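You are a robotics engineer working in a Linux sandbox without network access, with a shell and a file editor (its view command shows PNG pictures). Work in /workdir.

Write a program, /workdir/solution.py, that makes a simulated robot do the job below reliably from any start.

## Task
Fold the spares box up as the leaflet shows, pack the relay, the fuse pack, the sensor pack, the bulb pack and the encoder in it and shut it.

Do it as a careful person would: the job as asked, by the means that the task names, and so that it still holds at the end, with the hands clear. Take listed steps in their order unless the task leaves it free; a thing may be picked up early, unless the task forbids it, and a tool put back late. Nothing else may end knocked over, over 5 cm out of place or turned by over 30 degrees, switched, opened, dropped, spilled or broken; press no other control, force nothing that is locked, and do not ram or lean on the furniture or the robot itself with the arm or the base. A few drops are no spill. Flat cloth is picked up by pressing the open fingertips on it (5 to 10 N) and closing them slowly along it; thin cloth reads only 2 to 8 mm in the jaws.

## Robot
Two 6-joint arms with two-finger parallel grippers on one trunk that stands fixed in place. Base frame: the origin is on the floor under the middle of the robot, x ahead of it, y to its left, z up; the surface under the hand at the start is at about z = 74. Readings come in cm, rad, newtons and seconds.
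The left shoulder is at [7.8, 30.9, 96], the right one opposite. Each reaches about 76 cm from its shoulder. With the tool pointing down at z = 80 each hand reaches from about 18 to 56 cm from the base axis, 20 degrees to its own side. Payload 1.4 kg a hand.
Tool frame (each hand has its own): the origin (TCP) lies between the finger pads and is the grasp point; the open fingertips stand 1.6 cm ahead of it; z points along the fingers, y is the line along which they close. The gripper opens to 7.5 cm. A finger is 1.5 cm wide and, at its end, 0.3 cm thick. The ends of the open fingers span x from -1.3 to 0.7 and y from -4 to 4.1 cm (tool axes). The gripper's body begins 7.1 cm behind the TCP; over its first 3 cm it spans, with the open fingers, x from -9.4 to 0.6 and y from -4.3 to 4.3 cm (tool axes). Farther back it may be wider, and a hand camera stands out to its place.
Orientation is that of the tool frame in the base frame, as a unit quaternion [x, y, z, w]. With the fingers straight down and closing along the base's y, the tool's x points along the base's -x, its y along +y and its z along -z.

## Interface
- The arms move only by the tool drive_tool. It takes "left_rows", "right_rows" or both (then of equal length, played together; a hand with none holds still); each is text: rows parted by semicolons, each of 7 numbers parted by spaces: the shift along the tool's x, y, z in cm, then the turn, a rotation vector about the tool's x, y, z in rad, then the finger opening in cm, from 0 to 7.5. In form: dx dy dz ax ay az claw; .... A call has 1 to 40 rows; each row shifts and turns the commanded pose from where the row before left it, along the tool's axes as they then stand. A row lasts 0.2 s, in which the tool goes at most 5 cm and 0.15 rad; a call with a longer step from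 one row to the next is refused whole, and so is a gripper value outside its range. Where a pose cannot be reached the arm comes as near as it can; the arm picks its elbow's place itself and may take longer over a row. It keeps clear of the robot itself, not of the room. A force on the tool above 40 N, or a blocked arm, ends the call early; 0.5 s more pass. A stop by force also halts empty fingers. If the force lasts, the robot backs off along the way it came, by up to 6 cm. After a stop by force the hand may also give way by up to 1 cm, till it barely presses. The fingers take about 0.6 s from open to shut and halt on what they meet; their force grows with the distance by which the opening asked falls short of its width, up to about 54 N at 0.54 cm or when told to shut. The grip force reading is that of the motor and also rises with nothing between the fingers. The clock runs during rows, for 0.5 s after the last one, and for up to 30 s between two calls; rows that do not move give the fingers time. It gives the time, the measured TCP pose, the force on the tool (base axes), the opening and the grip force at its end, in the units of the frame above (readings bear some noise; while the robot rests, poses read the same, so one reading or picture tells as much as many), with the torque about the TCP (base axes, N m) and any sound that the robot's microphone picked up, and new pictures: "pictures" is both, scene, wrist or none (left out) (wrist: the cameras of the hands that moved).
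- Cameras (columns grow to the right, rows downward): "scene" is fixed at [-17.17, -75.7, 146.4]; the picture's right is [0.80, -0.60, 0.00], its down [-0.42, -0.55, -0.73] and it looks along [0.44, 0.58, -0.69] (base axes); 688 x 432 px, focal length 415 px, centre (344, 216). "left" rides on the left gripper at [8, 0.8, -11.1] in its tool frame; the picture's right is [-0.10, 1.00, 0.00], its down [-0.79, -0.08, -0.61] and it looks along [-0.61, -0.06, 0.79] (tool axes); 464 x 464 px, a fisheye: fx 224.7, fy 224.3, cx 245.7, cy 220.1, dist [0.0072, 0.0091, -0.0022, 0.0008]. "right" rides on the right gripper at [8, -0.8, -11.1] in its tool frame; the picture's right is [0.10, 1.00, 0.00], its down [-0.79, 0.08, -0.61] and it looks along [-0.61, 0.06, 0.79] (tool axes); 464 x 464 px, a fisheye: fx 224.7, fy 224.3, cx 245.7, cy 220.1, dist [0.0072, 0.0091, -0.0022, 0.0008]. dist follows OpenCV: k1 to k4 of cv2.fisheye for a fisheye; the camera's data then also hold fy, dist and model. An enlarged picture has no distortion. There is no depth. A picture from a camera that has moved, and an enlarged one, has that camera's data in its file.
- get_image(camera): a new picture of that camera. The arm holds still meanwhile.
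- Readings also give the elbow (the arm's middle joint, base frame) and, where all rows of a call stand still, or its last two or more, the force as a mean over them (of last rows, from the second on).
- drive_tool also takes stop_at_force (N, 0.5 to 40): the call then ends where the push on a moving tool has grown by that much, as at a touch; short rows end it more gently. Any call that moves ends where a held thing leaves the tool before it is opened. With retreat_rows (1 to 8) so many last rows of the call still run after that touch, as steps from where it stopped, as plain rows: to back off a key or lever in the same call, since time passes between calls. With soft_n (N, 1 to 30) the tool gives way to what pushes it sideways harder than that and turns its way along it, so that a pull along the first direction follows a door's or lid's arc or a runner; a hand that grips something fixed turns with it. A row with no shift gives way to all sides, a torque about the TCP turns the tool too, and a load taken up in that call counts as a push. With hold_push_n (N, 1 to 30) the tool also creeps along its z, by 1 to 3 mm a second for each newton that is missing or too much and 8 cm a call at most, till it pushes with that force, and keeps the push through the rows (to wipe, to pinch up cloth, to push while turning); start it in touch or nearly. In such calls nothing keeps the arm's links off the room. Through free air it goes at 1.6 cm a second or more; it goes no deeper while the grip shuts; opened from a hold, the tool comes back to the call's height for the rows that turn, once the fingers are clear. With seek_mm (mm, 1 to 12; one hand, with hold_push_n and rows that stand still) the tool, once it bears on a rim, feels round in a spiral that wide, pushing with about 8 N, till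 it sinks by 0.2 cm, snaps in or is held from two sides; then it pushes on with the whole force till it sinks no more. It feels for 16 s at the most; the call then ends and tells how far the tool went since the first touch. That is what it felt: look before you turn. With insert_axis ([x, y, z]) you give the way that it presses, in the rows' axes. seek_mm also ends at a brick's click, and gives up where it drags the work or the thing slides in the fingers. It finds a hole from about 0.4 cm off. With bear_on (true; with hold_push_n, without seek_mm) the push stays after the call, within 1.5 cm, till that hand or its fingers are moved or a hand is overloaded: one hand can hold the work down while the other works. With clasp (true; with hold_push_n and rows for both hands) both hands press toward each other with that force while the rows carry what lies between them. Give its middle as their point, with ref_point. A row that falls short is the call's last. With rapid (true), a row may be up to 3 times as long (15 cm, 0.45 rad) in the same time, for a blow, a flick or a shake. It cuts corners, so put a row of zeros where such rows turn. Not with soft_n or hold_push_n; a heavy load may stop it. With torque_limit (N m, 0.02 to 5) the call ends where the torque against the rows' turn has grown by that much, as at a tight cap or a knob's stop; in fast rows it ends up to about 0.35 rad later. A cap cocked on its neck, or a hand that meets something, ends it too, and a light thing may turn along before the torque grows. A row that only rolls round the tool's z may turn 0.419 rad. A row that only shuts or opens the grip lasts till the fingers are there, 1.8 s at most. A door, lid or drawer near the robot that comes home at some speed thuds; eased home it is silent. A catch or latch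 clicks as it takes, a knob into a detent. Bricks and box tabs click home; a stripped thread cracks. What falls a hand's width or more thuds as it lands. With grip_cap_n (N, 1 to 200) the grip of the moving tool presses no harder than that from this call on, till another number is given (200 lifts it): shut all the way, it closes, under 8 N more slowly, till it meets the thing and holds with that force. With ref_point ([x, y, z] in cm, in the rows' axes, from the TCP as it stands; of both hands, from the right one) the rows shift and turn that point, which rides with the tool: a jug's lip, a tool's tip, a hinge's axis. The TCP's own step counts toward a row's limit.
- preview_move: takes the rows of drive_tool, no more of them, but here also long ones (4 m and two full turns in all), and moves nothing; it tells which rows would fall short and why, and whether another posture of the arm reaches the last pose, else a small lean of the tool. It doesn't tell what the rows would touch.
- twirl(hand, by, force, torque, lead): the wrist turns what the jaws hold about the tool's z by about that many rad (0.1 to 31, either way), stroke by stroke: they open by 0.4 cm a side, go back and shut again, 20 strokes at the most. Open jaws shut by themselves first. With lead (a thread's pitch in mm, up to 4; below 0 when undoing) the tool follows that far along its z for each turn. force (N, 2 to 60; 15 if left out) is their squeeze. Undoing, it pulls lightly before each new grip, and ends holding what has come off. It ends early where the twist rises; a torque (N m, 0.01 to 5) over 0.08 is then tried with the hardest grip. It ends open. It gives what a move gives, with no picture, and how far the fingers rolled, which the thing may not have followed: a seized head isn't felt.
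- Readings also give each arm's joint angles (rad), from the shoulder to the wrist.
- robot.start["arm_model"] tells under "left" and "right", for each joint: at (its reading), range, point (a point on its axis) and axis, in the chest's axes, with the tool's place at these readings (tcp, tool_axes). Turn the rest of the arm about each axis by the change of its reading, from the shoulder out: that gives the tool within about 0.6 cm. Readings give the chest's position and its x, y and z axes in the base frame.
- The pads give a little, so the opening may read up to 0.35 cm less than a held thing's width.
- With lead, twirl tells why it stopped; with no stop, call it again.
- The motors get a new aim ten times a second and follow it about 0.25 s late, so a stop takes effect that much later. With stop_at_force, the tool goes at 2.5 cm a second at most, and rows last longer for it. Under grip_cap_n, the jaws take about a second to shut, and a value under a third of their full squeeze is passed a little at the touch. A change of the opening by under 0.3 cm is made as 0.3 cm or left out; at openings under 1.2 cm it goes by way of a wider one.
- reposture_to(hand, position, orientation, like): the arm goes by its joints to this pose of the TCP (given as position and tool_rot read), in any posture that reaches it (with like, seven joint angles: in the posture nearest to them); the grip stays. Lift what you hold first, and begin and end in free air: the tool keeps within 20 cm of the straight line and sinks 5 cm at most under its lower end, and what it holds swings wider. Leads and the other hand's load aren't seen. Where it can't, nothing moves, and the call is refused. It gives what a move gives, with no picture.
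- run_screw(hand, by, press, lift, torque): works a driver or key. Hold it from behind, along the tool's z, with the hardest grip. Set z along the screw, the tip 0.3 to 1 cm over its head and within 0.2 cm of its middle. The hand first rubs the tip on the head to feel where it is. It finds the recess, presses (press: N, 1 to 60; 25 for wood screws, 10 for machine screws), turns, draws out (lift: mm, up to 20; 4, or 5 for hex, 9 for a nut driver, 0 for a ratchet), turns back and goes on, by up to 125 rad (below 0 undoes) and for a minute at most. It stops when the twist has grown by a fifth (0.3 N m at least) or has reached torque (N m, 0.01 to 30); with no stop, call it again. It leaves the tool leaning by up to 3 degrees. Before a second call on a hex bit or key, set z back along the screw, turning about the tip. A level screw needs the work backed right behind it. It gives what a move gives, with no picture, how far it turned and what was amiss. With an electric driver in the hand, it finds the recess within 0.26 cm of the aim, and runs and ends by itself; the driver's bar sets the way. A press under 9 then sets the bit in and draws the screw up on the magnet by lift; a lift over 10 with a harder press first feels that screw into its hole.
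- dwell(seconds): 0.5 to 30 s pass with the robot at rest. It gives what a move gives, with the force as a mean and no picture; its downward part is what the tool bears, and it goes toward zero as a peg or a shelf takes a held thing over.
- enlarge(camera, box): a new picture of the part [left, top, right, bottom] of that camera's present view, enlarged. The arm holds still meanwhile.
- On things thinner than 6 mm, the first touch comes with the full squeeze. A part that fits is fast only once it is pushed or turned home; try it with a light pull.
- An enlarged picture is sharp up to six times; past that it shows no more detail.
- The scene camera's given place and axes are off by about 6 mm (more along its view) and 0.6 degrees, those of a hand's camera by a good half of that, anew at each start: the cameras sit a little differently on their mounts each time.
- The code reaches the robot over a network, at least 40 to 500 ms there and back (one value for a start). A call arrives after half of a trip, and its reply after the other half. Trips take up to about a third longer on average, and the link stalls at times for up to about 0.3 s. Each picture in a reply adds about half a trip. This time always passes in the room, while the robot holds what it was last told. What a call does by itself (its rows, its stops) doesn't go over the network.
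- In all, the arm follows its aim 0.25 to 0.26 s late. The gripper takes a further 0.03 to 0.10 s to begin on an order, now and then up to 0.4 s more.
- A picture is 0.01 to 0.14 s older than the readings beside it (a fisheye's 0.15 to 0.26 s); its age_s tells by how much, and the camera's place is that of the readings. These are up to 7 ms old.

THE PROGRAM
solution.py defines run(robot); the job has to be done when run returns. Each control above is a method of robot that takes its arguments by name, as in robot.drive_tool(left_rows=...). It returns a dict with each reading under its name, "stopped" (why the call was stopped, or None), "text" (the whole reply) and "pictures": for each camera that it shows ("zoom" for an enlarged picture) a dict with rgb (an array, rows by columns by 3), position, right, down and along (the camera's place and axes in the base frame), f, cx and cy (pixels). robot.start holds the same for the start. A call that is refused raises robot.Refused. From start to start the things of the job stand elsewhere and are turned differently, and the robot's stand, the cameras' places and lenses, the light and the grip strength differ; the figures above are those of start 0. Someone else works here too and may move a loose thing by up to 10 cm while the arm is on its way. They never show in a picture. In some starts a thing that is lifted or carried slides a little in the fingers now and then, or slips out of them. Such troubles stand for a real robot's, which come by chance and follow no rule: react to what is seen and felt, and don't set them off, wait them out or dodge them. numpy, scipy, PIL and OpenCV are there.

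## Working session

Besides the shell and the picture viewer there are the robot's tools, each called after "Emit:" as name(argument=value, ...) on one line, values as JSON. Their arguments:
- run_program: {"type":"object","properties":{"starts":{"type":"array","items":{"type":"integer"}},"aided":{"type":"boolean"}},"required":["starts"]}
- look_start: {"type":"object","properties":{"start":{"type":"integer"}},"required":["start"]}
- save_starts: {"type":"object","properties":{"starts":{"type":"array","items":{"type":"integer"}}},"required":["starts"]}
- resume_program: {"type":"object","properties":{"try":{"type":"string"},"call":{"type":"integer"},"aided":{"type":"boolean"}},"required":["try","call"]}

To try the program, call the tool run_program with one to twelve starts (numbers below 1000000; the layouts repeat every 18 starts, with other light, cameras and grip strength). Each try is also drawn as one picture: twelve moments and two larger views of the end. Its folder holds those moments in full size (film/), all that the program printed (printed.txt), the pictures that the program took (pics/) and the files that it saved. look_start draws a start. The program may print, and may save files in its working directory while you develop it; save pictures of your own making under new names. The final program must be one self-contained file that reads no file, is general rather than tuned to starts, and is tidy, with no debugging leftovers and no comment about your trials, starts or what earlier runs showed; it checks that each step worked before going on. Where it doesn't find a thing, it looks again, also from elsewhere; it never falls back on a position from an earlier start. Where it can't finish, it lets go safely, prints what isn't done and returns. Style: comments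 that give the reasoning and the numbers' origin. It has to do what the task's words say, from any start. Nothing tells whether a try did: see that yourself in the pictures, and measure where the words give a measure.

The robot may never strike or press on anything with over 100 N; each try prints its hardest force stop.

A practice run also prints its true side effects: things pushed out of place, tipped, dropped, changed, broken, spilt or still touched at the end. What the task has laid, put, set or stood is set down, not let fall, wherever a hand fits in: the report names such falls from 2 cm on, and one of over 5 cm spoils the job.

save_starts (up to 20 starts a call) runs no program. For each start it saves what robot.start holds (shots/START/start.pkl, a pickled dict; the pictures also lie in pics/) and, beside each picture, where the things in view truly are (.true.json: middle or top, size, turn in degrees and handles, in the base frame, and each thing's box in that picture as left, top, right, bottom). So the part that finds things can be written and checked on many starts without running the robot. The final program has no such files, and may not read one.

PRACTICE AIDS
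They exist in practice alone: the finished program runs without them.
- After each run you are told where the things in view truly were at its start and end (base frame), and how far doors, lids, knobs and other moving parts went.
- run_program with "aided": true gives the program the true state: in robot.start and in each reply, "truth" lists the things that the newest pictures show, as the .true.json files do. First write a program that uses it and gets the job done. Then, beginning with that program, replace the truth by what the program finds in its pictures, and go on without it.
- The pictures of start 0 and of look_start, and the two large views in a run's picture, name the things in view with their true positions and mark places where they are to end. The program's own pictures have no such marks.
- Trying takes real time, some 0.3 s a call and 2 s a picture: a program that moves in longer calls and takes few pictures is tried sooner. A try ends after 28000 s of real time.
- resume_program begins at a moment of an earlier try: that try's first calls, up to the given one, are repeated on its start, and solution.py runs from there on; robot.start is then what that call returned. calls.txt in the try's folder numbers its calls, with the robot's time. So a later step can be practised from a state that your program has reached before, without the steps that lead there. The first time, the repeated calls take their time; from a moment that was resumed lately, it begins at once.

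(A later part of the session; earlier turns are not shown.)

```bash
cd /workdir && cat src/k_main.py src/h_ways.py
```

```text
def run(robot):
    job = Job(robot)
    steps = job.steps()
    try:
        while steps:
            steps[0][1]()
            steps.pop(0)
    except Failed as failure:
        print("Not done: %s; %s." % (", ".join(name for name, _ in steps), failure))
    if not steps and job.hands.clicks < 2:
        print("Not sure: the front wall's tabs were not both heard to click home.")
    job.hands.retire()


# ---------------------------------------------------------------------------------------------------- ways to work
SIDES = ["right side", "left side"]
FRONT = ["front", "top", "inner", "right tab", "left tab"]
ROLLED = FRONT + ["right front ear", "left front ear"]
END = TIP - .3 * X                     # the middle of the shut fingers' end, which is 1.5 by 0.6 cm


class Way:
    """One way to do a step: the hand, and its key poses and openings in the frame of the box or item. The hand has to
    keep off the box but for the panels in `ignores`. It bears with `force`, or with `least` if it can't do more, on
    the points in `stands`, which need the table under them."""
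    cost, force, least, stands, ignores = 0.0, 0.0, 0.0, np.zeros((1, 3)), []
    sweeps = []                        # angles that the creases pass, at which the box must not meet the hand that holds it
    shared = None                      # how many of the key poses that hand stays for, if not for all


def combinations(kind, *fixed, **choices):
    """A way for each combination of the choices, which also serves as its key."""
    ways = []
    for values in itertools.product(*choices.values()):
        ways.append(kind(*fixed, **dict(zip(choices, values))))
        ways[-1].key = (kind.__name__, *values)
    return ways


def bearing(deg):
    """Unit vectors in a crease's frame, at these angles up from the flat panel."""
    return np.stack([cos(deg), 0 * cos(deg), sin(deg)], -1)


def strip(wall, top, up, bend, out):
    """The point `out` cm along the panel beyond a wall and its top, with the wall at `up` and the rest bent by `bend`."""
    return wall * bearing(up) + top * bearing(up + bend / 2) + out * bearing(up + bend)


class Astride(Way):
    """A hand astride a crease, `station` cm from its middle, closing across it. `sign` says which way round the hand
    is, and `lean` how far it leans along the crease. The crease's frame has x out along the flat panel and z up."""
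    CHOICES = dict(hand=HANDS, sign=[1, -1], lean=[-30, -15, 0, 15, 30])

    def __init__(self, name, hand, station, sign, lean):
        self.name, self.hand, self.sign, self.lean, self.cost = name, hand, sign, lean, abs(lean) / 30
        k = NAMES.index(name)
        out, along = np.cross(Z, AXIS[k]), station + 22 * ("wing" in name)
        self.frame = pose(np.column_stack([out, np.cross(Z, out), Z]), PIVOT[k] + abs(AXIS[k]) * along)

    def finger(self, opening, side):
        """The tip of the outer (1) or inner (-1) finger, in the tool frame."""
        return TIP + np.asarray(side * self.sign * opening / 2)[..., None] * Y

    def at(self, tilt, opening, x, z, side=-1):
        """The pose with that finger's tip at (x, z) of the crease's frame. A positive tilt raises the outer finger."""
        R = turn(Y, -np.asarray(tilt, float)) @ turn(X, self.lean) @ frame(-Z, self.sign * Y)
        place = np.asarray(x)[..., None] * X + (np.asarray(z)[..., None] + .5 * abs(sin(self.lean))) * Z
        return self.frame @ placed(R, place, self.finger(np.asarray(opening, float), side))


class Fold(Astride):
    """One finger pins the card inside the crease, the other works the flap from outside, up to a tilt of `tilt`.
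    The two creases of the front wall's top bend as one."""
    force, least = 26.0, 20.0          # with less, the flap levers the pinned panel off the table
    GAP = .6                           # between the outer pad and the flap's edge, for the hand to come down
    HOOKS = 27                         # the angle from which the flap's edge slides up a closing pad (friction 0.5)

    def __init__(self, box, name, hand, station, sign, lean, tilt):
        super().__init__(name, hand, station, sign, lean)
        self.creases, outer = ("top,inner", "inner") if name == "top" else (name, name)
        x = np.arange(3, 6, .02)
        self.length = x[_inside(NAMES.index(outer), apply(self.frame, x[:, None] * X)) > 0].max()
        self.angle, self.tilt = box[self.creases], tilt
        self.inset = min(5.6, OPEN - self.GAP - self.length * max(cos(self.angle), 0))
        self.cost += (49 - tilt) / 15 if self.angle < self.HOOKS else abs(42 - tilt) / 15
        # To reach the edge of a flat flap, the outer finger goes down on the table. The pad begins 0.5 cm from the
        # finger's corner on the side of the tool's -x, so a lean to that side lifts the pad off the edge.
        self.level = -3.5 * (self.angle < 10)
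        self.cost += (self.angle < 10) * (2.5 if sign * lean > 0 else .5 * bool(lean))
        # The last pose is for a look at the flap's inner face: from straight above, a standing flap is seen edge-on.
        self.openings, over = np.array([OPEN, OPEN, 6, 3, OPEN, OPEN]), max(self.length * sin(self.angle), 2) + 2.5
        self.poses = self.at([-2, -2, tilt / 2, tilt, tilt, tilt / 2], self.openings, -self.inset, [over, .15, .15, .15, .15, 7])
        self.stands = apply(self.frame, [[-self.inset, 0, 0], [0, 0, 0]])
        self.ignores = list(itertools.compress(NAMES, CARRIES[NAMES.index(name)]))


class Hold(Astride):
    """A grip on both faces of a standing wall, `height` cm up and leaning out by `slant` degrees: to draw the box over
    the table, or to hold it down with that wall upright. If there is a `sway`, a last pose leans it out by that much."""

    def __init__(self, name, hand, station, sign, lean, force=0.0, height=2.2, slant=0, sway=0):
        super().__init__(name, hand, station, sign, lean)
        self.openings, self.force, self.least = np.array([5, 5, 0, 0][:3 + bool(sway)]), force, .6 * force
        slants = np.array([slant, slant, slant, sway])
        out = height * sin(slants) + [.8, .8, 0, 0] if name != "front" else -.34
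        self.poses = self.at(-slants, 0, out, np.array([6.5, height, height, height]))[:len(self.openings)]
        self.ignores, self.stands = ROLLED if name == "front" else [name], apply(self.frame, [[-1, 0, 0]]) * (force > 0)


class Nudge(Hold):
    """A grip on a wing of the raised lid that leans it in."""

    def __init__(self, box, name, hand, station, sign, lean):
        super().__init__(name, hand, station, sign, lean, sway=-16)
        self.poses = inv(box.base) @ box.panels()[NAMES.index("lid")] @ self.poses


class Pinch(Hold):
    """A grip on a front ear that draws it back to 0.3 cm beyond its place."""

    def __init__(self, name, hand, station, sign, lean):
        super().__init__("front", hand, station if "right" in name else -station, sign, lean)
        self.poses = pose(p=-.3 * Y) @ self.poses


class Press(Way):
    """Shut fingers that press on a spot by the lowest corner of their end, to pin the box while the other hand works.
    They lean out from the arm's foot and to one side, and are rolled from the middle of the wrist's range."""
    CHOICES = dict(hand=HANDS, lean=[-15, 0, 15, 30, 42], side=[-32, -16, 0, 16, 32], roll=[-90, -45, 0, 45, 90])

    def __init__(self, arms, base, force, spot, hand, lean, side, roll):
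        self.hand, self.force, self.least, self.stands, self.openings = hand, force, .6 * force, np.array([spot]), np.zeros(2)
        self.ignores = ROLLED if spot[2] > 1 else []
        self.out = base[:3, :3].T @ unit((apply(base, spot) - arms[hand].foot) * [1, 1, 0])
        R = turn(self.out, side) @ turn(np.cross(self.out, Z), lean) @ frame(-Z, -self.out) @ turn(Z, roll)
        self.point = END - np.clip(8 * R[2], -1, 1) * [.75, .3, 0]
        self.poses = placed(R, self.stands + [[0, 0, 6], [0, 0, 0]], self.point)
        # The nearer to the box's middle, the less the box tends to turn about the fingers.
        self.cost = norm(self.stands[0]) / 8 + np.hypot(lean, side) / 40


class Seat(Way):
    """Shut fingers press on the top of the rolled wall, with the 1.5 cm of their ends across it."""
    force, least, ignores = 24.0, 18.0, ROLLED

    def __init__(self, hand, station, sign, lean):
        self.hand, self.stands, self.openings, self.cost = hand, np.array([[station, -7.7, 4.95]]), np.zeros(2), abs(lean) / 20
        self.poses = placed(turn(Y, lean) @ frame(-Z, sign * Y), self.stands + [[0, 0, 5], [0, 0, 0]], END)


class Poke(Way):
    """Shut fingers push an ear round while the other hand holds the box. They lean back so that only their tips
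    touch it, low down: a push at its top would tip the side wall in and jam the ear on the card under it, or later
    bend the wall out. `facing` is the angle from the push to the tool's x at first; the hand follows a share of the turn.
    Where room is short it starts with only a `part` of its lean, since the first degrees take little force."""
    CHOICES = dict(hand=HANDS, facing=range(-150, 181, 30), share=[1, .66, .33, 0], part=[1, .35])
    RADIUS, HEIGHT = 4.3, 1.7

    def __init__(self, box, name, hand, facing, share, part):
        self.name, self.hand, self.ignores = name, hand, [name]
        side = PARENT[NAMES.index(name)]
        mirror = np.r_[np.sign(OUTLINE[NAMES.index(name)].mean(0)), 1]
        way = lambda deg: (cos(deg)[:, None] * Y - sin(deg)[:, None] * X) * mirror
        self.angles = e = np.arange(-27, 151, 3.0)
        ahead, off = way(e + 90), facing + (share - 1) * e
        # Over their last 3.2 cm the fingers widen by 1.3 cm on their backs and by 1.9 cm on the side of the tool's -x.
        lean = 5 + atan(np.hypot(1.3 * sin(off), 1.9 * np.minimum(cos(off), 0)), 3.2)
        R = turn(np.cross(ahead, Z), lean * np.interp(e, [0, 33], [part, 1])) @ frame(-Z, way(e + 90 + off))
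        clear = CARD / 2 + np.hypot(.75 * cos(off), .3 * sin(off))
        tips = [9.65, 7.82, self.HEIGHT] * mirror + self.RADIUS * way(e) - clear[:, None] * ahead
        # On a side wall that leans out, the ear rises as it turns in; tips that got under it would lever the wall down.
        leaning = about(PIVOT[side], AXIS[side], np.clip(box.angles[side], 72, 90) - 92)
        self.path, self.ahead = placed(R, apply(leaning, tips), END), rotate(leaning, ahead)
        self.claws, self.points = 0 * e, np.tile(END, (len(e), 1))
        self.pushes = np.interp(e, [-8, 15, 150], [0, 1, 2.6])[:, None] * self.ahead
        keys = self.path[np.searchsorted(e, [-27, 0, 30, 63, 105, 150])]
        self.poses = np.concatenate([raised(keys[:1], 6), keys, raised(keys[3:4], 6)])
        self.openings, self.cost = np.zeros(len(self.poses)), lean.mean() / 25 + 1.5 * (1 - part)


class Roll(Astride):
    """A fingertip gets under the raised edge of the front strip, pushes it up till the wall stands, and bends the inner
    wall over and down. The other finger then meets it from outside the front wall."""
    WALL, TOP, INNER = 4.79, .68, 4.67
    ignores, sweeps = FRONT, [{"front": 90, "top": half, "inner": half} for half in (15, 30, 45, 60)]

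    def __init__(self, box, hand, station, sign, lean, tilt):
        super().__init__("front", hand, station, sign, lean)
        first, rise = np.clip(box["top,inner"], 0, 150), np.arange(np.clip(box["front"] - 6, 0, 84), 90, 3)
        self.angles = bend = np.r_[first + 0 * rise, np.linspace(first, 180, int((180 - first) / 3) + 1)]
        up, self.bent = np.r_[rise, np.full(len(bend) - len(rise), 90)], len(rise)
        # The edge rides on the finger's back, which is 22 degrees steeper than the finger, till the strip is steeper still.
        edge, back = strip(self.WALL, self.TOP, up, bend, self.INNER), 112 + tilt
        # The top's two creases lie so close that a push far out bends only the weaker one, and the tabs then hang too
        # high. So the tip goes to 1.8 cm from them till the top is bent: at once if there is room under the edge, else
        # when the wall stands, since friction from sliding there in the rise would bend the top instead of the wall.
        overlap = np.clip((edge[0, 2] - .8) / sin(back), 1.47, 2.1)
        overlap = np.minimum(np.interp(bend - first, [0, 30], [overlap, 2.85]), np.interp(bend, [110, 145], [2.85, 1.47]))
        tips = edge - overlap[:, None] * bearing(np.maximum(up + bend, back)) + .3 * bearing(np.maximum(up + np.minimum(bend, 120), back) - 90)
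        tips[:, 2] = np.maximum(tips[:, 2], .35)
        tilts = np.maximum(np.interp(bend, [0, 60, 90, 160], [tilt, max(tilt, -46), max(tilt, -37), 0]) + up - 90, tilt)
        # The outer fingertip stays 1 cm below the front wall's top. Once the push on the strip is downward, it has to
        # hold that wall against the ears, or the strip would come to lie on them.
        outside = (np.where(up < 90, .15, np.interp(bend, [55, 90], [1, .15])) - (tips * bearing(up - 90)).sum(1)) / np.maximum(sin(up - tilts), .3)
        below = ((tips * bearing(up)).sum(1) - 3.8) / np.maximum(-cos(up - tilts), .1)
        widest = np.maximum((tips[:, 2] - 2.5) / sin(-tilt), outside * (bend > 90))          # it keeps 2.5 cm off the table
        self.claws = np.clip(np.minimum(np.maximum(outside, below), widest), 0, OPEN)
        # While the edge rides on the finger, friction lifts it, and that needs a push along the strip.
        # A strip that is steep already needs less of it, and would fold under it.
        along = np.interp(up + bend, [back, back + 25], [4 * np.interp(first, [30, 50], [1, .4]), -.5])
        rising = (np.interp(up + bend, [first, first + 9], [-.5, 1.8])[:, None] * bearing(up + bend + 90) -
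                  along[:, None] * bearing(up + bend / 2) + np.interp(first, [45, 90], [0, 3.5]) * bearing(up + 90))
        start = tips[0] + 1.5 * bearing(max(up[0] + first, 90) - 90)
        if box["front"] > 30 and first > 82:
            # A wall that has sprung open half-way is pushed up by the outer finger, with the inner one out of the way.
            tilts[:self.bent], self.claws[:self.bent] = tilt, OPEN
            tips[:self.bent] = 3.2 * bearing(rise) + .15 * bearing(rise - 90) + OPEN * bearing(180 + tilt)
            rising, start = np.interp(up, [up[0], 90], [0, 5])[:, None] * bearing(up + 90), tips[0] + 2.5 * X
        inward, down = (np.interp(bend, [0, 15, 45, 90, 115, 150, 180], f)
                        for f in ([1.5, 3.5, 3.5, 3, 3, 2.2, 1.5], [0, 0, 2, 7, 7.5, 5.5, 4]))
        self.pushes = rotate(self.frame, np.where(up[:, None] < 90, rising, -np.c_[inward, 0 * bend, down]))
        self.path, self.points = self.at(tilts, self.claws, tips[:, 0], tips[:, 2]), self.finger(self.claws, -1)
        self.ahead = rotate(self.frame, bearing(up + bend + 90))
        claw, now = min(self.claws[0] + 2.5 * (first > 60), OPEN), strip(self.WALL, self.TOP, box["front"], first, self.INNER)
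        entry = self.at(tilts[0], claw, max(now[0] + 2, start[0]), np.array([max(now[2], start[2], 3) + 3, start[2]]))
        keys = np.r_[0, self.bent // 2, np.linspace(self.bent, len(bend) - 1, 5).astype(int)]
        self.poses = np.concatenate([entry, self.path[keys], self.at([10], 0, -.34, 1.8)])
        self.openings, self.cost = np.r_[claw, claw, self.claws[keys], 0], self.cost + (50 + tilt) / 20


class Raise(Hold):
    """A grip on the lid's flap or one of its wings, which swings the lid and the back wall up as one piece."""
    ANGLE = 56

    def __init__(self, box, name, hand, station, sign, lean):
        super().__init__(name, hand, station, sign, lean)
        swing = lambda deg: about(PIVOT[NAMES.index("back")], X, deg)
        self.angles = np.arange(self.ANGLE, min(box["back"], 40), -1.5)[::-1]
        self.path, self.claws, self.points = swing(self.angles) @ self.poses[2], 0 * self.angles, np.tile(TIP, (len(self.angles), 1))
        # A slight pull along the lid keeps its own crease straight.
        self.ahead, self.pushes = rotate(swing(self.angles), Z), rotate(swing(self.angles), [0, 2, 3])
        self.rest = swing(.6 * (self.ANGLE - 14)) @ self.poses[2]
        self.poses = np.concatenate([inv(box.base) @ box.panels()[NAMES.index("lid")] @ self.poses, self.path[[len(self.path) // 2, -1]]])
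        self.openings = np.r_[self.openings, 0, 0]


class Shut(Astride):
    """The outer finger gets under the raised lid, pushes it up and bends it over the box. From ALONE degrees on, its
    push holds the box down by itself. The flap, whose crease can't be set beyond 90 degrees, would land on the front
    wall at LANDS degrees, so from NEAR on the inner finger stands before it, ready to tuck it in."""
    WALL, LID, LEVER, ALONE, NEAR, LANDS = 4.84, 15.32, 10.5, 51, 69, 77
    ignores, shared, sweeps = NAMES, 7, [{"back": 90, "lid": lid} for lid in (20, 32, 44, ALONE + 3)]

    def __init__(self, box, hand, station, sign, lean, tilt):
        super().__init__("back", hand, station, sign, lean)
        alone = box["back,lid"] > 90 + self.ALONE - 4      # a lid that has stayed this far down is met from above
        first, rise = np.clip(box["lid"], 0, (self.NEAR if alone else self.ALONE) - 3), np.arange(np.clip(box["back"], 0, 84) - 3, 90, 3)
        self.angles = bend = np.r_[first + 0 * rise, np.arange(90, first, -1.5)[::-1]]
        up, self.bent = np.r_[rise, np.full(len(bend) - len(rise), 90)], len(rise)
        edge, slope = strip(self.WALL, 0, up, bend, self.LID), up + bend
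        # The lid's edge rides on the finger's pad till the lid is the steeper of the two.
        inset = np.interp(slope, [50, 90], [2.2, self.LID - self.LEVER])
        self.tips = edge - inset[:, None] * bearing(np.maximum(slope, 90 + tilt)) + .2 * bearing(slope - 90)
        tilts = np.interp(slope - 90, [0, 35, 50, 75, 84], [tilt, max(tilt, -34), -20, -5, -10])
        self.claws = np.full(len(bend), OPEN)
        self.path, self.points = self.at(tilts, OPEN, self.tips[:, 0], self.tips[:, 2], 1), self.finger(self.claws, 1)
        self.ahead = rotate(self.frame, bearing(slope + 90))
        self.pushes = 2 * self.ahead
        last = [self.tuck(self.NEAR, OPEN), self.tuck(self.LANDS + 3, 4), self.path[-1]]
        if alone:
            self.shared, self.poses = 0, np.array([raised(self.path[0], 8), self.path[0], *last])
        else:
            entry = raised(self.path[:1], -.5) @ pose(p=[[0, 0, -9], [0, 0, -2]])
            self.poses = np.array([*entry, *self.path[np.r_[0, self.bent // 2, self.bent, np.searchsorted(bend, [33, self.ALONE])]], *last])
        self.openings = np.r_[np.full(len(self.poses) - 2, OPEN), 4, OPEN]
        self.cost += (50 + tilt) / 20

    def tuck(self, lid, opening):
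        """The outer finger on the lid at this angle, and the hand tilted so that the inner one just clears the front wall."""
        x, _, z = self.tips[np.searchsorted(self.angles, lid)]
        return self.at(min(lid - 60, 14), opening, x, z, 1)


class Carry(Way):
    """A grip on an item, across its width or its length, with `spare` cm more opening than it needs. The hand leans
    only about the line along which it closes, so that both fingertips stay equally low, 0.45 cm over the table."""
    stands = NOTHING

    def __init__(self, item, hand, lengthwise, lean, spare):
        self.hand, self.width, self.cost = hand, item.size[1 - lengthwise], abs(lean) / 30 + lengthwise + (3 - spare) / 2
        heights = .45 + .75 * abs(sin(lean)) + .8 * cos(lean) + np.array([7.5, 3, 0])
        self.poses = placed(turn(Z, 90 * lengthwise) @ turn(Y, lean) @ frame(-Z, X), np.outer(heights, Z), END - .8 * Z)
        self.openings = np.full(3, min(self.width + spare, OPEN))


class Rake(Press):
    """Shut fingers press on an item that no grip can get at, and slide it by `shift`."""
    CHOICES = dict(hand=HANDS, lean=[-20, 0, 20, 45, 54, 62], side=range(-48, 49, 16), roll=range(-90, 91, 45))

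    def __init__(self, arms, item, shift, **slant):
        super().__init__(arms, item.T, 6.0, (0, 0, item.size[2]), **slant)
        self.shift, self.ignores = shift, []
        # The hand comes in from the side that the item is to go to, where there is room.
        self.poses, self.openings = pose(p=np.outer([.5, 0, 1, 1], shift)) @ self.poses[[0, 1, 1, 0]], np.zeros(4)
        self.stands = np.array([1.4 * self.shift])
```

```bash
cd /workdir && sed -n 255,500p src/j_job.py
```

```text
            tip = apply(hands.pose(h), way.points[goal])
            reached = max(reached, norm(tips[:goal + 1] - tip).argmin())
            lag, off = (tips[goal] - tip) @ ahead[-1], tips[reached] - tip
            off -= off @ ahead[-1] * ahead[-1]
            forward, aside = np.clip(forward + 1.2 * lag, -5, most), np.clip(aside + off, -4, 4)
            print("    goal %.0f at %.0f lag %.1f off" % (way.angles[goal], way.angles[reached], lag), (tip - tips[goal]) @ base[:3, :3], "fw %.1f op %.1f g%.0f" % (forward, hands.opening(h), hands.now[h + "_gripper_force"]))  # dbg
            if goal == last and lag < .3:
                break
        return way.angles[reached]

    def get_under(self, way):
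        """Gets a fingertip under a panel's raised edge."""
        h, base = way.hand, self.box.base
        self.hands.settle(h, base @ raised(way.poses[1], .7), within=.25)
        self.hands.follow(h, base @ way.poses[1], still=1)
        self.hands.follow(h, base @ way.path[0], way.claws[0], (rotate(base, way.pushes[0]), way.points[0]), step=1.5, still=1)
        if way.name == "front": self.tell(way, "under")  # dbg

    def push_up(self, way, first, last):
        """Pushes a wall up by the panel beyond it, along this part of the way's path."""
        base, rise = self.box.base, np.r_[first:last:3, last]
        if self.hands.follow(way.hand, base @ way.path[rise], way.claws[rise], (rotate(base, way.pushes[rise]), TIP), step=1.5):
            raise Failed("the %s hand was stopped at the %s wall" % (way.hand, way.name))
        self.tell(way, "up")  # dbg

    # ------------------------------------------------------------------------------------------------ walls and ears
    def pin(self, way, force, tilt, opening, claw=None, on=-1, **options):
        """Tilts and closes the hand while its inner finger pins the card where it is. The push bears on the point
        `on`, from -1 at the inner finger to 1 at the outer one."""
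        tilt, opening = np.broadcast_arrays(np.atleast_1d(tilt), opening)
        # With both tips down the push is shared; it passes to the inner one as the outer one rises.
        point = way.finger(opening, np.interp(tilt, [-2, 3], [-.6, -1]) + on + 1)
        return self.hands.follow(way.hand, self.box.base @ way.at(tilt, opening, -way.inset, -.4), opening if claw is None else claw,
                                 (-force * Z, point), step=1.2, **options)

    def lift(self, way, force):
        """A flap that lies too flat to get behind is taken up by friction: the outer pad presses on its edge with 12 N,
        and the hand tilts and closes so that the pad follows the edge's arc."""
        hands, length, angle = self.hands, way.length, way.angle
        touch = way.inset + length * cos(angle)
        for force in force * np.array([.92, .8, .7]):      # the pad's first touch jolts the force toward the robot's limit
            if not (self.pin(way, force, way.level, touch + .1, still=1) or self.pin(way, force, way.level, touch, touch - 1, still=3, grip_cap_n=12)):
                break
        self.tell(way, "edge %.2f" % touch)  # dbg
        inset = np.clip(hands.opening(way.hand) + .1 - length * cos(angle), way.inset - .6, way.inset + .6)
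        a = np.arange(angle + 4, 80, 4)
        x, z, up = length * cos(a) + inset, length * sin(a) - CARD / 2, length * sin(angle) - CARD / 2
        opening = np.sqrt(x * x + z * z - up * up)
        tilt = atan(z, x) - atan(up, opening)
        return self.pin(way, force, tilt[tilt < way.tilt], opening[tilt < way.tilt], opening[tilt < way.tilt] - .9)

    def hook(self, way, force, last):
        """The outer finger closes on a raised flap till it stands, then climbs its back and bends it over to `last`."""
        a, level = np.linspace(80, last, 10), np.arange(OPEN, way.inset + .9, -.5)
        r = np.interp(a, [80, 130], [1, min(way.length - 1.3, (way.inset * sin(way.tilt) - .1) / sin(140 - way.tilt))])
        x, z = r * cos(a) + CARD * sin(a) + way.inset, r * sin(a) - CARD * cos(a) - CARD / 2
        tilt, opening = np.minimum(np.r_[0 * level, atan(z, x)], way.tilt), np.r_[level, np.maximum(np.hypot(x, z), 1.3)]
        return self.pin(way, force, tilt, opening, on=np.interp(np.r_[0 * level, a], [135, 165], [-1, -.55]), grip_cap_n=15, still=1)

    def fold(self, goals, stations=(-5, -2.5, 0, 2.5, 5), tilts=(49, 42, 35, 28)):
        """Folds flaps up, pass by pass. `goals` has for each the angle that it is to stay at, and the one that it is
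        bent to. A flap that falls short again and again is bent farther each time, and in the end may stay a little lower."""
        hands, short, least = self.hands, Counter(), {name: goal[0] for name, goal in goals.items()}
        creases = {name: "top,inner" if name == "top" else name for name in goals}
        todo = lambda: [n for n in goals if self.box[creases[n]] < least[n]]
        ranges = lambda name: {creases[name]: (0, 30 if name == "top" else 95)}
        review = lambda name: self.inspect(ranges(name), eye=(0, 20 * ("flap" in goals), 27))

        def once():
            way, _ = self.plan(lambda: [way for n in todo() for way in combinations(
                Fold, self.box, name=[n], station=[s * (.6 if "wing" in n else 1) for s in stations], tilt=tilts, **Astride.CHOICES)])
            h, hooks, (enough, last) = way.hand, way.angle >= way.HOOKS, goals[way.name]
            self.approach(way)
            hands.settle(h, self.box.base @ way.at(-2, OPEN, -way.inset, 1), within=.15)
            force = self.bear(h, self.box.base @ way.at(way.level, OPEN, -way.inset, -.4), way.finger(OPEN, -.6), way.force)
            stopped = self.hook(way, force, last + 4 * min(short[way.name], 2)) if hooks else self.lift(way, force)
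            if stopped:
                hands.play(h, hands.aim[h], OPEN, still=2)
            else:
                self.tell(way, "bent")  # dbg
                hands.wait(SETTING if hooks or way.name == "top" else 3)
            # The hand opens with a light hold on the card, and rises straight off it so as not to drag it along.
            along = rotate(inv(self.box.base @ way.frame), hands.pose(h)[:3, 2])
            tilt = atan(along[0], -along[2])
            if not stopped:
                self.pin(way, 10, tilt, np.linspace(hands.opening(h), OPEN, 4)[1:])
            away = [*way.at([tilt, tilt, tilt, tilt / 2], OPEN, -way.inset, [.15, 1.5, 3, 7]), way.poses[-1] if hooks else way.at(-2, OPEN, -way.inset, 7)]
            hands.follow(h, self.box.base @ away, OPEN)
            self.look(h, ranges(way.name), 3) or review(way.name)
            short[way.name] += enough - 14 < way.angle
            least[way.name] = enough - 2 * np.clip(short[way.name] - 1, 0, 3)
            if way.name not in todo():
                least[way.name] = enough - 6       # from now on only a knock counts, not the scatter of the pictures
            elif self.box[way.creases] < way.angle + 2:
                raise Failed("the %s does not stay up" % way.name)

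        # Work on one flap may knock another down, so they are all looked at again at the end.
        for names in ([], goals if len(goals) > 1 else []):
            for name in names:
                review(name)
            self.until(lambda: not todo(), once, lambda: review(self.tried[1] if self.tried[0] == "Fold" else todo()[0]), 12)

    def pins(self, spots, force):
        return combinations(Press, self.hands.arm, self.box.base, force, spot=spots, **Press.CHOICES)

    def fold_ears(self):
        hands, todo = self.hands, lambda: [n for n in EARS if self.box[n] < 73]
        # The box is pinned by its base, or by a panel that still lies flat.
        spots = [(x, y, CARD / 2) for x in (-4, 0, 4) for y in (-4, 0, 4)] + [(0, y, CARD / 2) for y in (-10.5, 10.5, 17)]

        def once():
            way, holder = self.both(lambda: combinations(Poke, self.box, name=todo(), **Poke.CHOICES), lambda: self.pins(spots, 18))
            h, base, back = way.hand, self.box.base, np.flatnonzero(way.angles >= 63)[::-3]
            hands.settle(h, base @ way.path[0])
            self.shove(way, 0, len(way.path) - 1, 12, 8)
            hands.wait(SETTING)
            hands.follow(h, base @ way.path[back], push=(rotate(base, way.pushes[back]) * np.linspace(.6, 0, len(back))[:, None], END), step=2)
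            hands.follow(h, base @ way.poses[-1])
            self.let_go(holder)
            hands.box = self.box.bent({way.name: 82})
            self.inspect({way.name: (0, 95), NAMES[PARENT[NAMES.index(way.name)]]: (60, 93)})
            if way.name in todo():
                raise Failed("the %s does not stay in" % way.name)

        self.until(lambda: not todo(), once, lambda: self.inspect({n: (0, 95) for n in todo()}), 8)

    # ------------------------------------------------------------------------------------------------ the front
    def straighten(self, name):
        """A crease's friction holds a side, an ear or a wing anywhere within some 7 degrees; a pinch takes it to the right end."""
        ways = (self.planner.grips([name]) if name in SIDES else
                combinations(Pinch, name=[name], station=[4, 5], **Astride.CHOICES) if name in EARS else
                combinations(Nudge, self.box, name=[name], station=[-2, 0, 2], **Astride.CHOICES))
        found = self.planner.choose(ways, [], self.box.base[None], litter=self.hands.litter())
        if found:
            print("straighten", found.way.key)  # dbg
            self.approach(found.way)
            self.grasp(found.way)
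            self.hands.follow(found.way.hand, self.box.base @ found.way.poses[-1], step=1.5, still=1)
            self.let_go(found.way)
            self.hands.box = self.box.bent({name: min(self.box[name] + 4, 89)})

    def rock(self, way):
        """The tabs meet the base 20 degrees early. Tilted outward, the inner pad draws the wall up and over. Upright
        again, so that it does not jam, a light grip then slides to the wall's foot and drags the tabs into their slots."""
        hands, h, base = self.hands, way.hand, self.box.base

        def squeeze(tilt, height, down, grip):
            hands.follow(h, base @ way.at(tilt, 0, -.34, height), 0, (3 * base[:3, 1] - down * Z, TIP), step=2, still=3, grip_cap_n=grip)
            self.tell(way, "squeeze %d %.1f %d %d" % (tilt, height, down, grip))  # dbg
            if hands.opening(h) < .3:
                raise Failed("the front wall is not between the fingers")

        for stage in ((-8, 1.6, 0, 200), (0, 1.6, 0, 200), (0, .5, 20, 10), (0, .5, 20, 6), (0, .5, 14, 40), (8, .5, 14, 40)):
            if hands.clicks < 2:
                squeeze(*stage)
        squeeze(0, .8, 0, 20)
        hands.follow(h, hands.pose(h), 5, still=3)
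        hands.follow(h, raised(hands.pose(h), 9), grip_cap_n=200)

    def roll(self):
        """The front ears stop the front wall at upright only if a side wall stands true, so the other hand grips one.
        But an ear that stands out a little over the flat wall would lock it by friction. So till the wall is 18 degrees
        short of upright, that hand leans its side out, which lifts the ear's tip to where the wall can push it in."""
        hands = self.hands
        tilts = [-50] if self.box["front"] < 20 else [-50, -42, -34]       # only a flat hand gets under a low edge
        choices = (lambda: combinations(Roll, self.box, station=[-2, 0, 2], tilt=tilts, **Astride.CHOICES),
                   lambda: self.planner.grips(force=18.0, sway=11))
        self.plan(*choices)
        # The inner wall would come down on an ear that stands farther in than the wall's top is wide.
        for name in [n for n in SIDES if self.box[n] < 82] + [n for n in EARS[2:] if self.box[n] > 94]:
            self.straighten(name)
        way, holder = self.both(*choices)
        hands.clicks, steep = 0, max(way.bent - 6, 0)
        hands.follow(holder.hand, self.box.base @ holder.poses[3], push=(-holder.force * Z, TIP), step=1.2)
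        self.tell(holder, "swayed")  # dbg
        self.get_under(way)
        self.push_up(way, 0, steep)
        hands.follow(holder.hand, self.box.base @ holder.poses[2], push=(-holder.force * Z, TIP), step=1.2)
        self.tell(holder, "righted")  # dbg
        self.push_up(way, steep, way.bent)
        if apply(inv(self.box.base) @ hands.pose(way.hand), way.points[way.bent])[1] < apply(way.path, way.points)[way.bent, 1] - 1.6:
            raise Failed("the front wall does not come up")
        if self.shove(way, way.bent, len(way.path) - 7, 7, 12) < 145:
            raise Failed("the inner wall does not go down")
        self.rock(way)
        self.let_go(holder)

    def seat(self):
        """Presses on the rolled wall's top till its tabs click home."""
        hands = self.hands
        way, _ = self.both(lambda: combinations(Seat, hand=HANDS, station=[-4, 0, 4], sign=[1, -1], lean=[-20, 0, 20]), list)
        hands.settle(way.hand, self.box.base @ raised(way.poses[1], 1), within=.2)
        for force in (8, 16, 24):
            if hands.clicks < 2:
                hands.follow(way.hand, [self.box.base @ raised(way.poses[1], -.3)] * 2, push=(-force * Z, TIP), step=1.2)
        self.let_go(way)

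    def close_front(self):
        hands, presses = self.hands, []
        rolled = dict.fromkeys(FRONT[:3] + SIDES + EARS[2:], 90)
        review = lambda: self.inspect({"front": (0, 72), "top,inner": (0, 66)}, rolled, (0, -8, 26))

        def once():
            if self.box["front"] < 80:
                if self.box["front"] + self.box["top,inner"] < 19:     # a slight bend lets a finger under the strip's edge
                    self.fold({"top": (23, 0)}, (-1, 0, 1), (49, 42))
                self.roll()
            elif len(presses) % 2 == 0:
                way, _ = self.both(lambda: combinations(Hold, name=["front"], station=[-2, 0, 2], force=[18.0], **Astride.CHOICES), list)
                presses.append(way)
                self.grasp(way)
                self.rock(way)
            else:
                presses.append(self.seat())
                self.planner.spurned.append(self.tried)
            review()
            if self.box["front"] < 80:
                raise Failed("the front wall springs open")

        self.until(lambda: self.box["front"] >= 80 and (hands.clicks >= 2 or len(presses) > 5), once, review, 8)

    # ------------------------------------------------------------------------------------------------ the items
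    def carry(self, item, way, turned, goal, boxed=False):
        """Takes the item up and sets it down at `goal`, which moves along with the box if `boxed`."""
        hands, h, self.tried = self.hands, way.hand, way.key
        print("carry", item.name, way.key, item.T[:2, 3], "->", goal[:2, 3])  # dbg
        before = item.T
        hands.park(OTHER[h])
        self.hover(way, before @ turned)
        if not self.sight([hands.picture(h)], item, 13, 1.1):
            self.seek(item)
            hands.park(OTHER[h])
        source = item.T @ turned
        print("   seen off by", (inv(before) @ item.T)[:2, 3], "%.0f" % heading(inv(before) @ item.T), hands.robot.item(item))  # dbg
        if np.isinf(self.planner.costs([way], source[None], -3)) or self.planner.gap(way, source, hands.litter(item), self.box) < -.5:
            raise Failed("the %s has been moved" % item.name)
        if norm(hands.pose(h)[:3, 3] - (source @ way.poses[0])[:3, 3]) > 2.5:
            self.hover(way, source)
        hands.settle(h, source @ way.poses[1])
        hands.follow(h, source @ way.poses[2], push=(-Z, TIP), step=1.5)
        if apply(hands.pose(h), TIP)[2] > apply(source @ way.poses[2], TIP)[2] + 1:
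            raise Failed("a finger has landed on the %s" % item.name)
        hands.play(h, hands.aim[h], 0, still=1, grip_cap_n=20)
        width = hands.opening(h)
        print("   width %.2f" % width, "tip", apply(inv(source) @ hands.pose(h), TIP))  # dbg
        hands.loose.remove(item)
```

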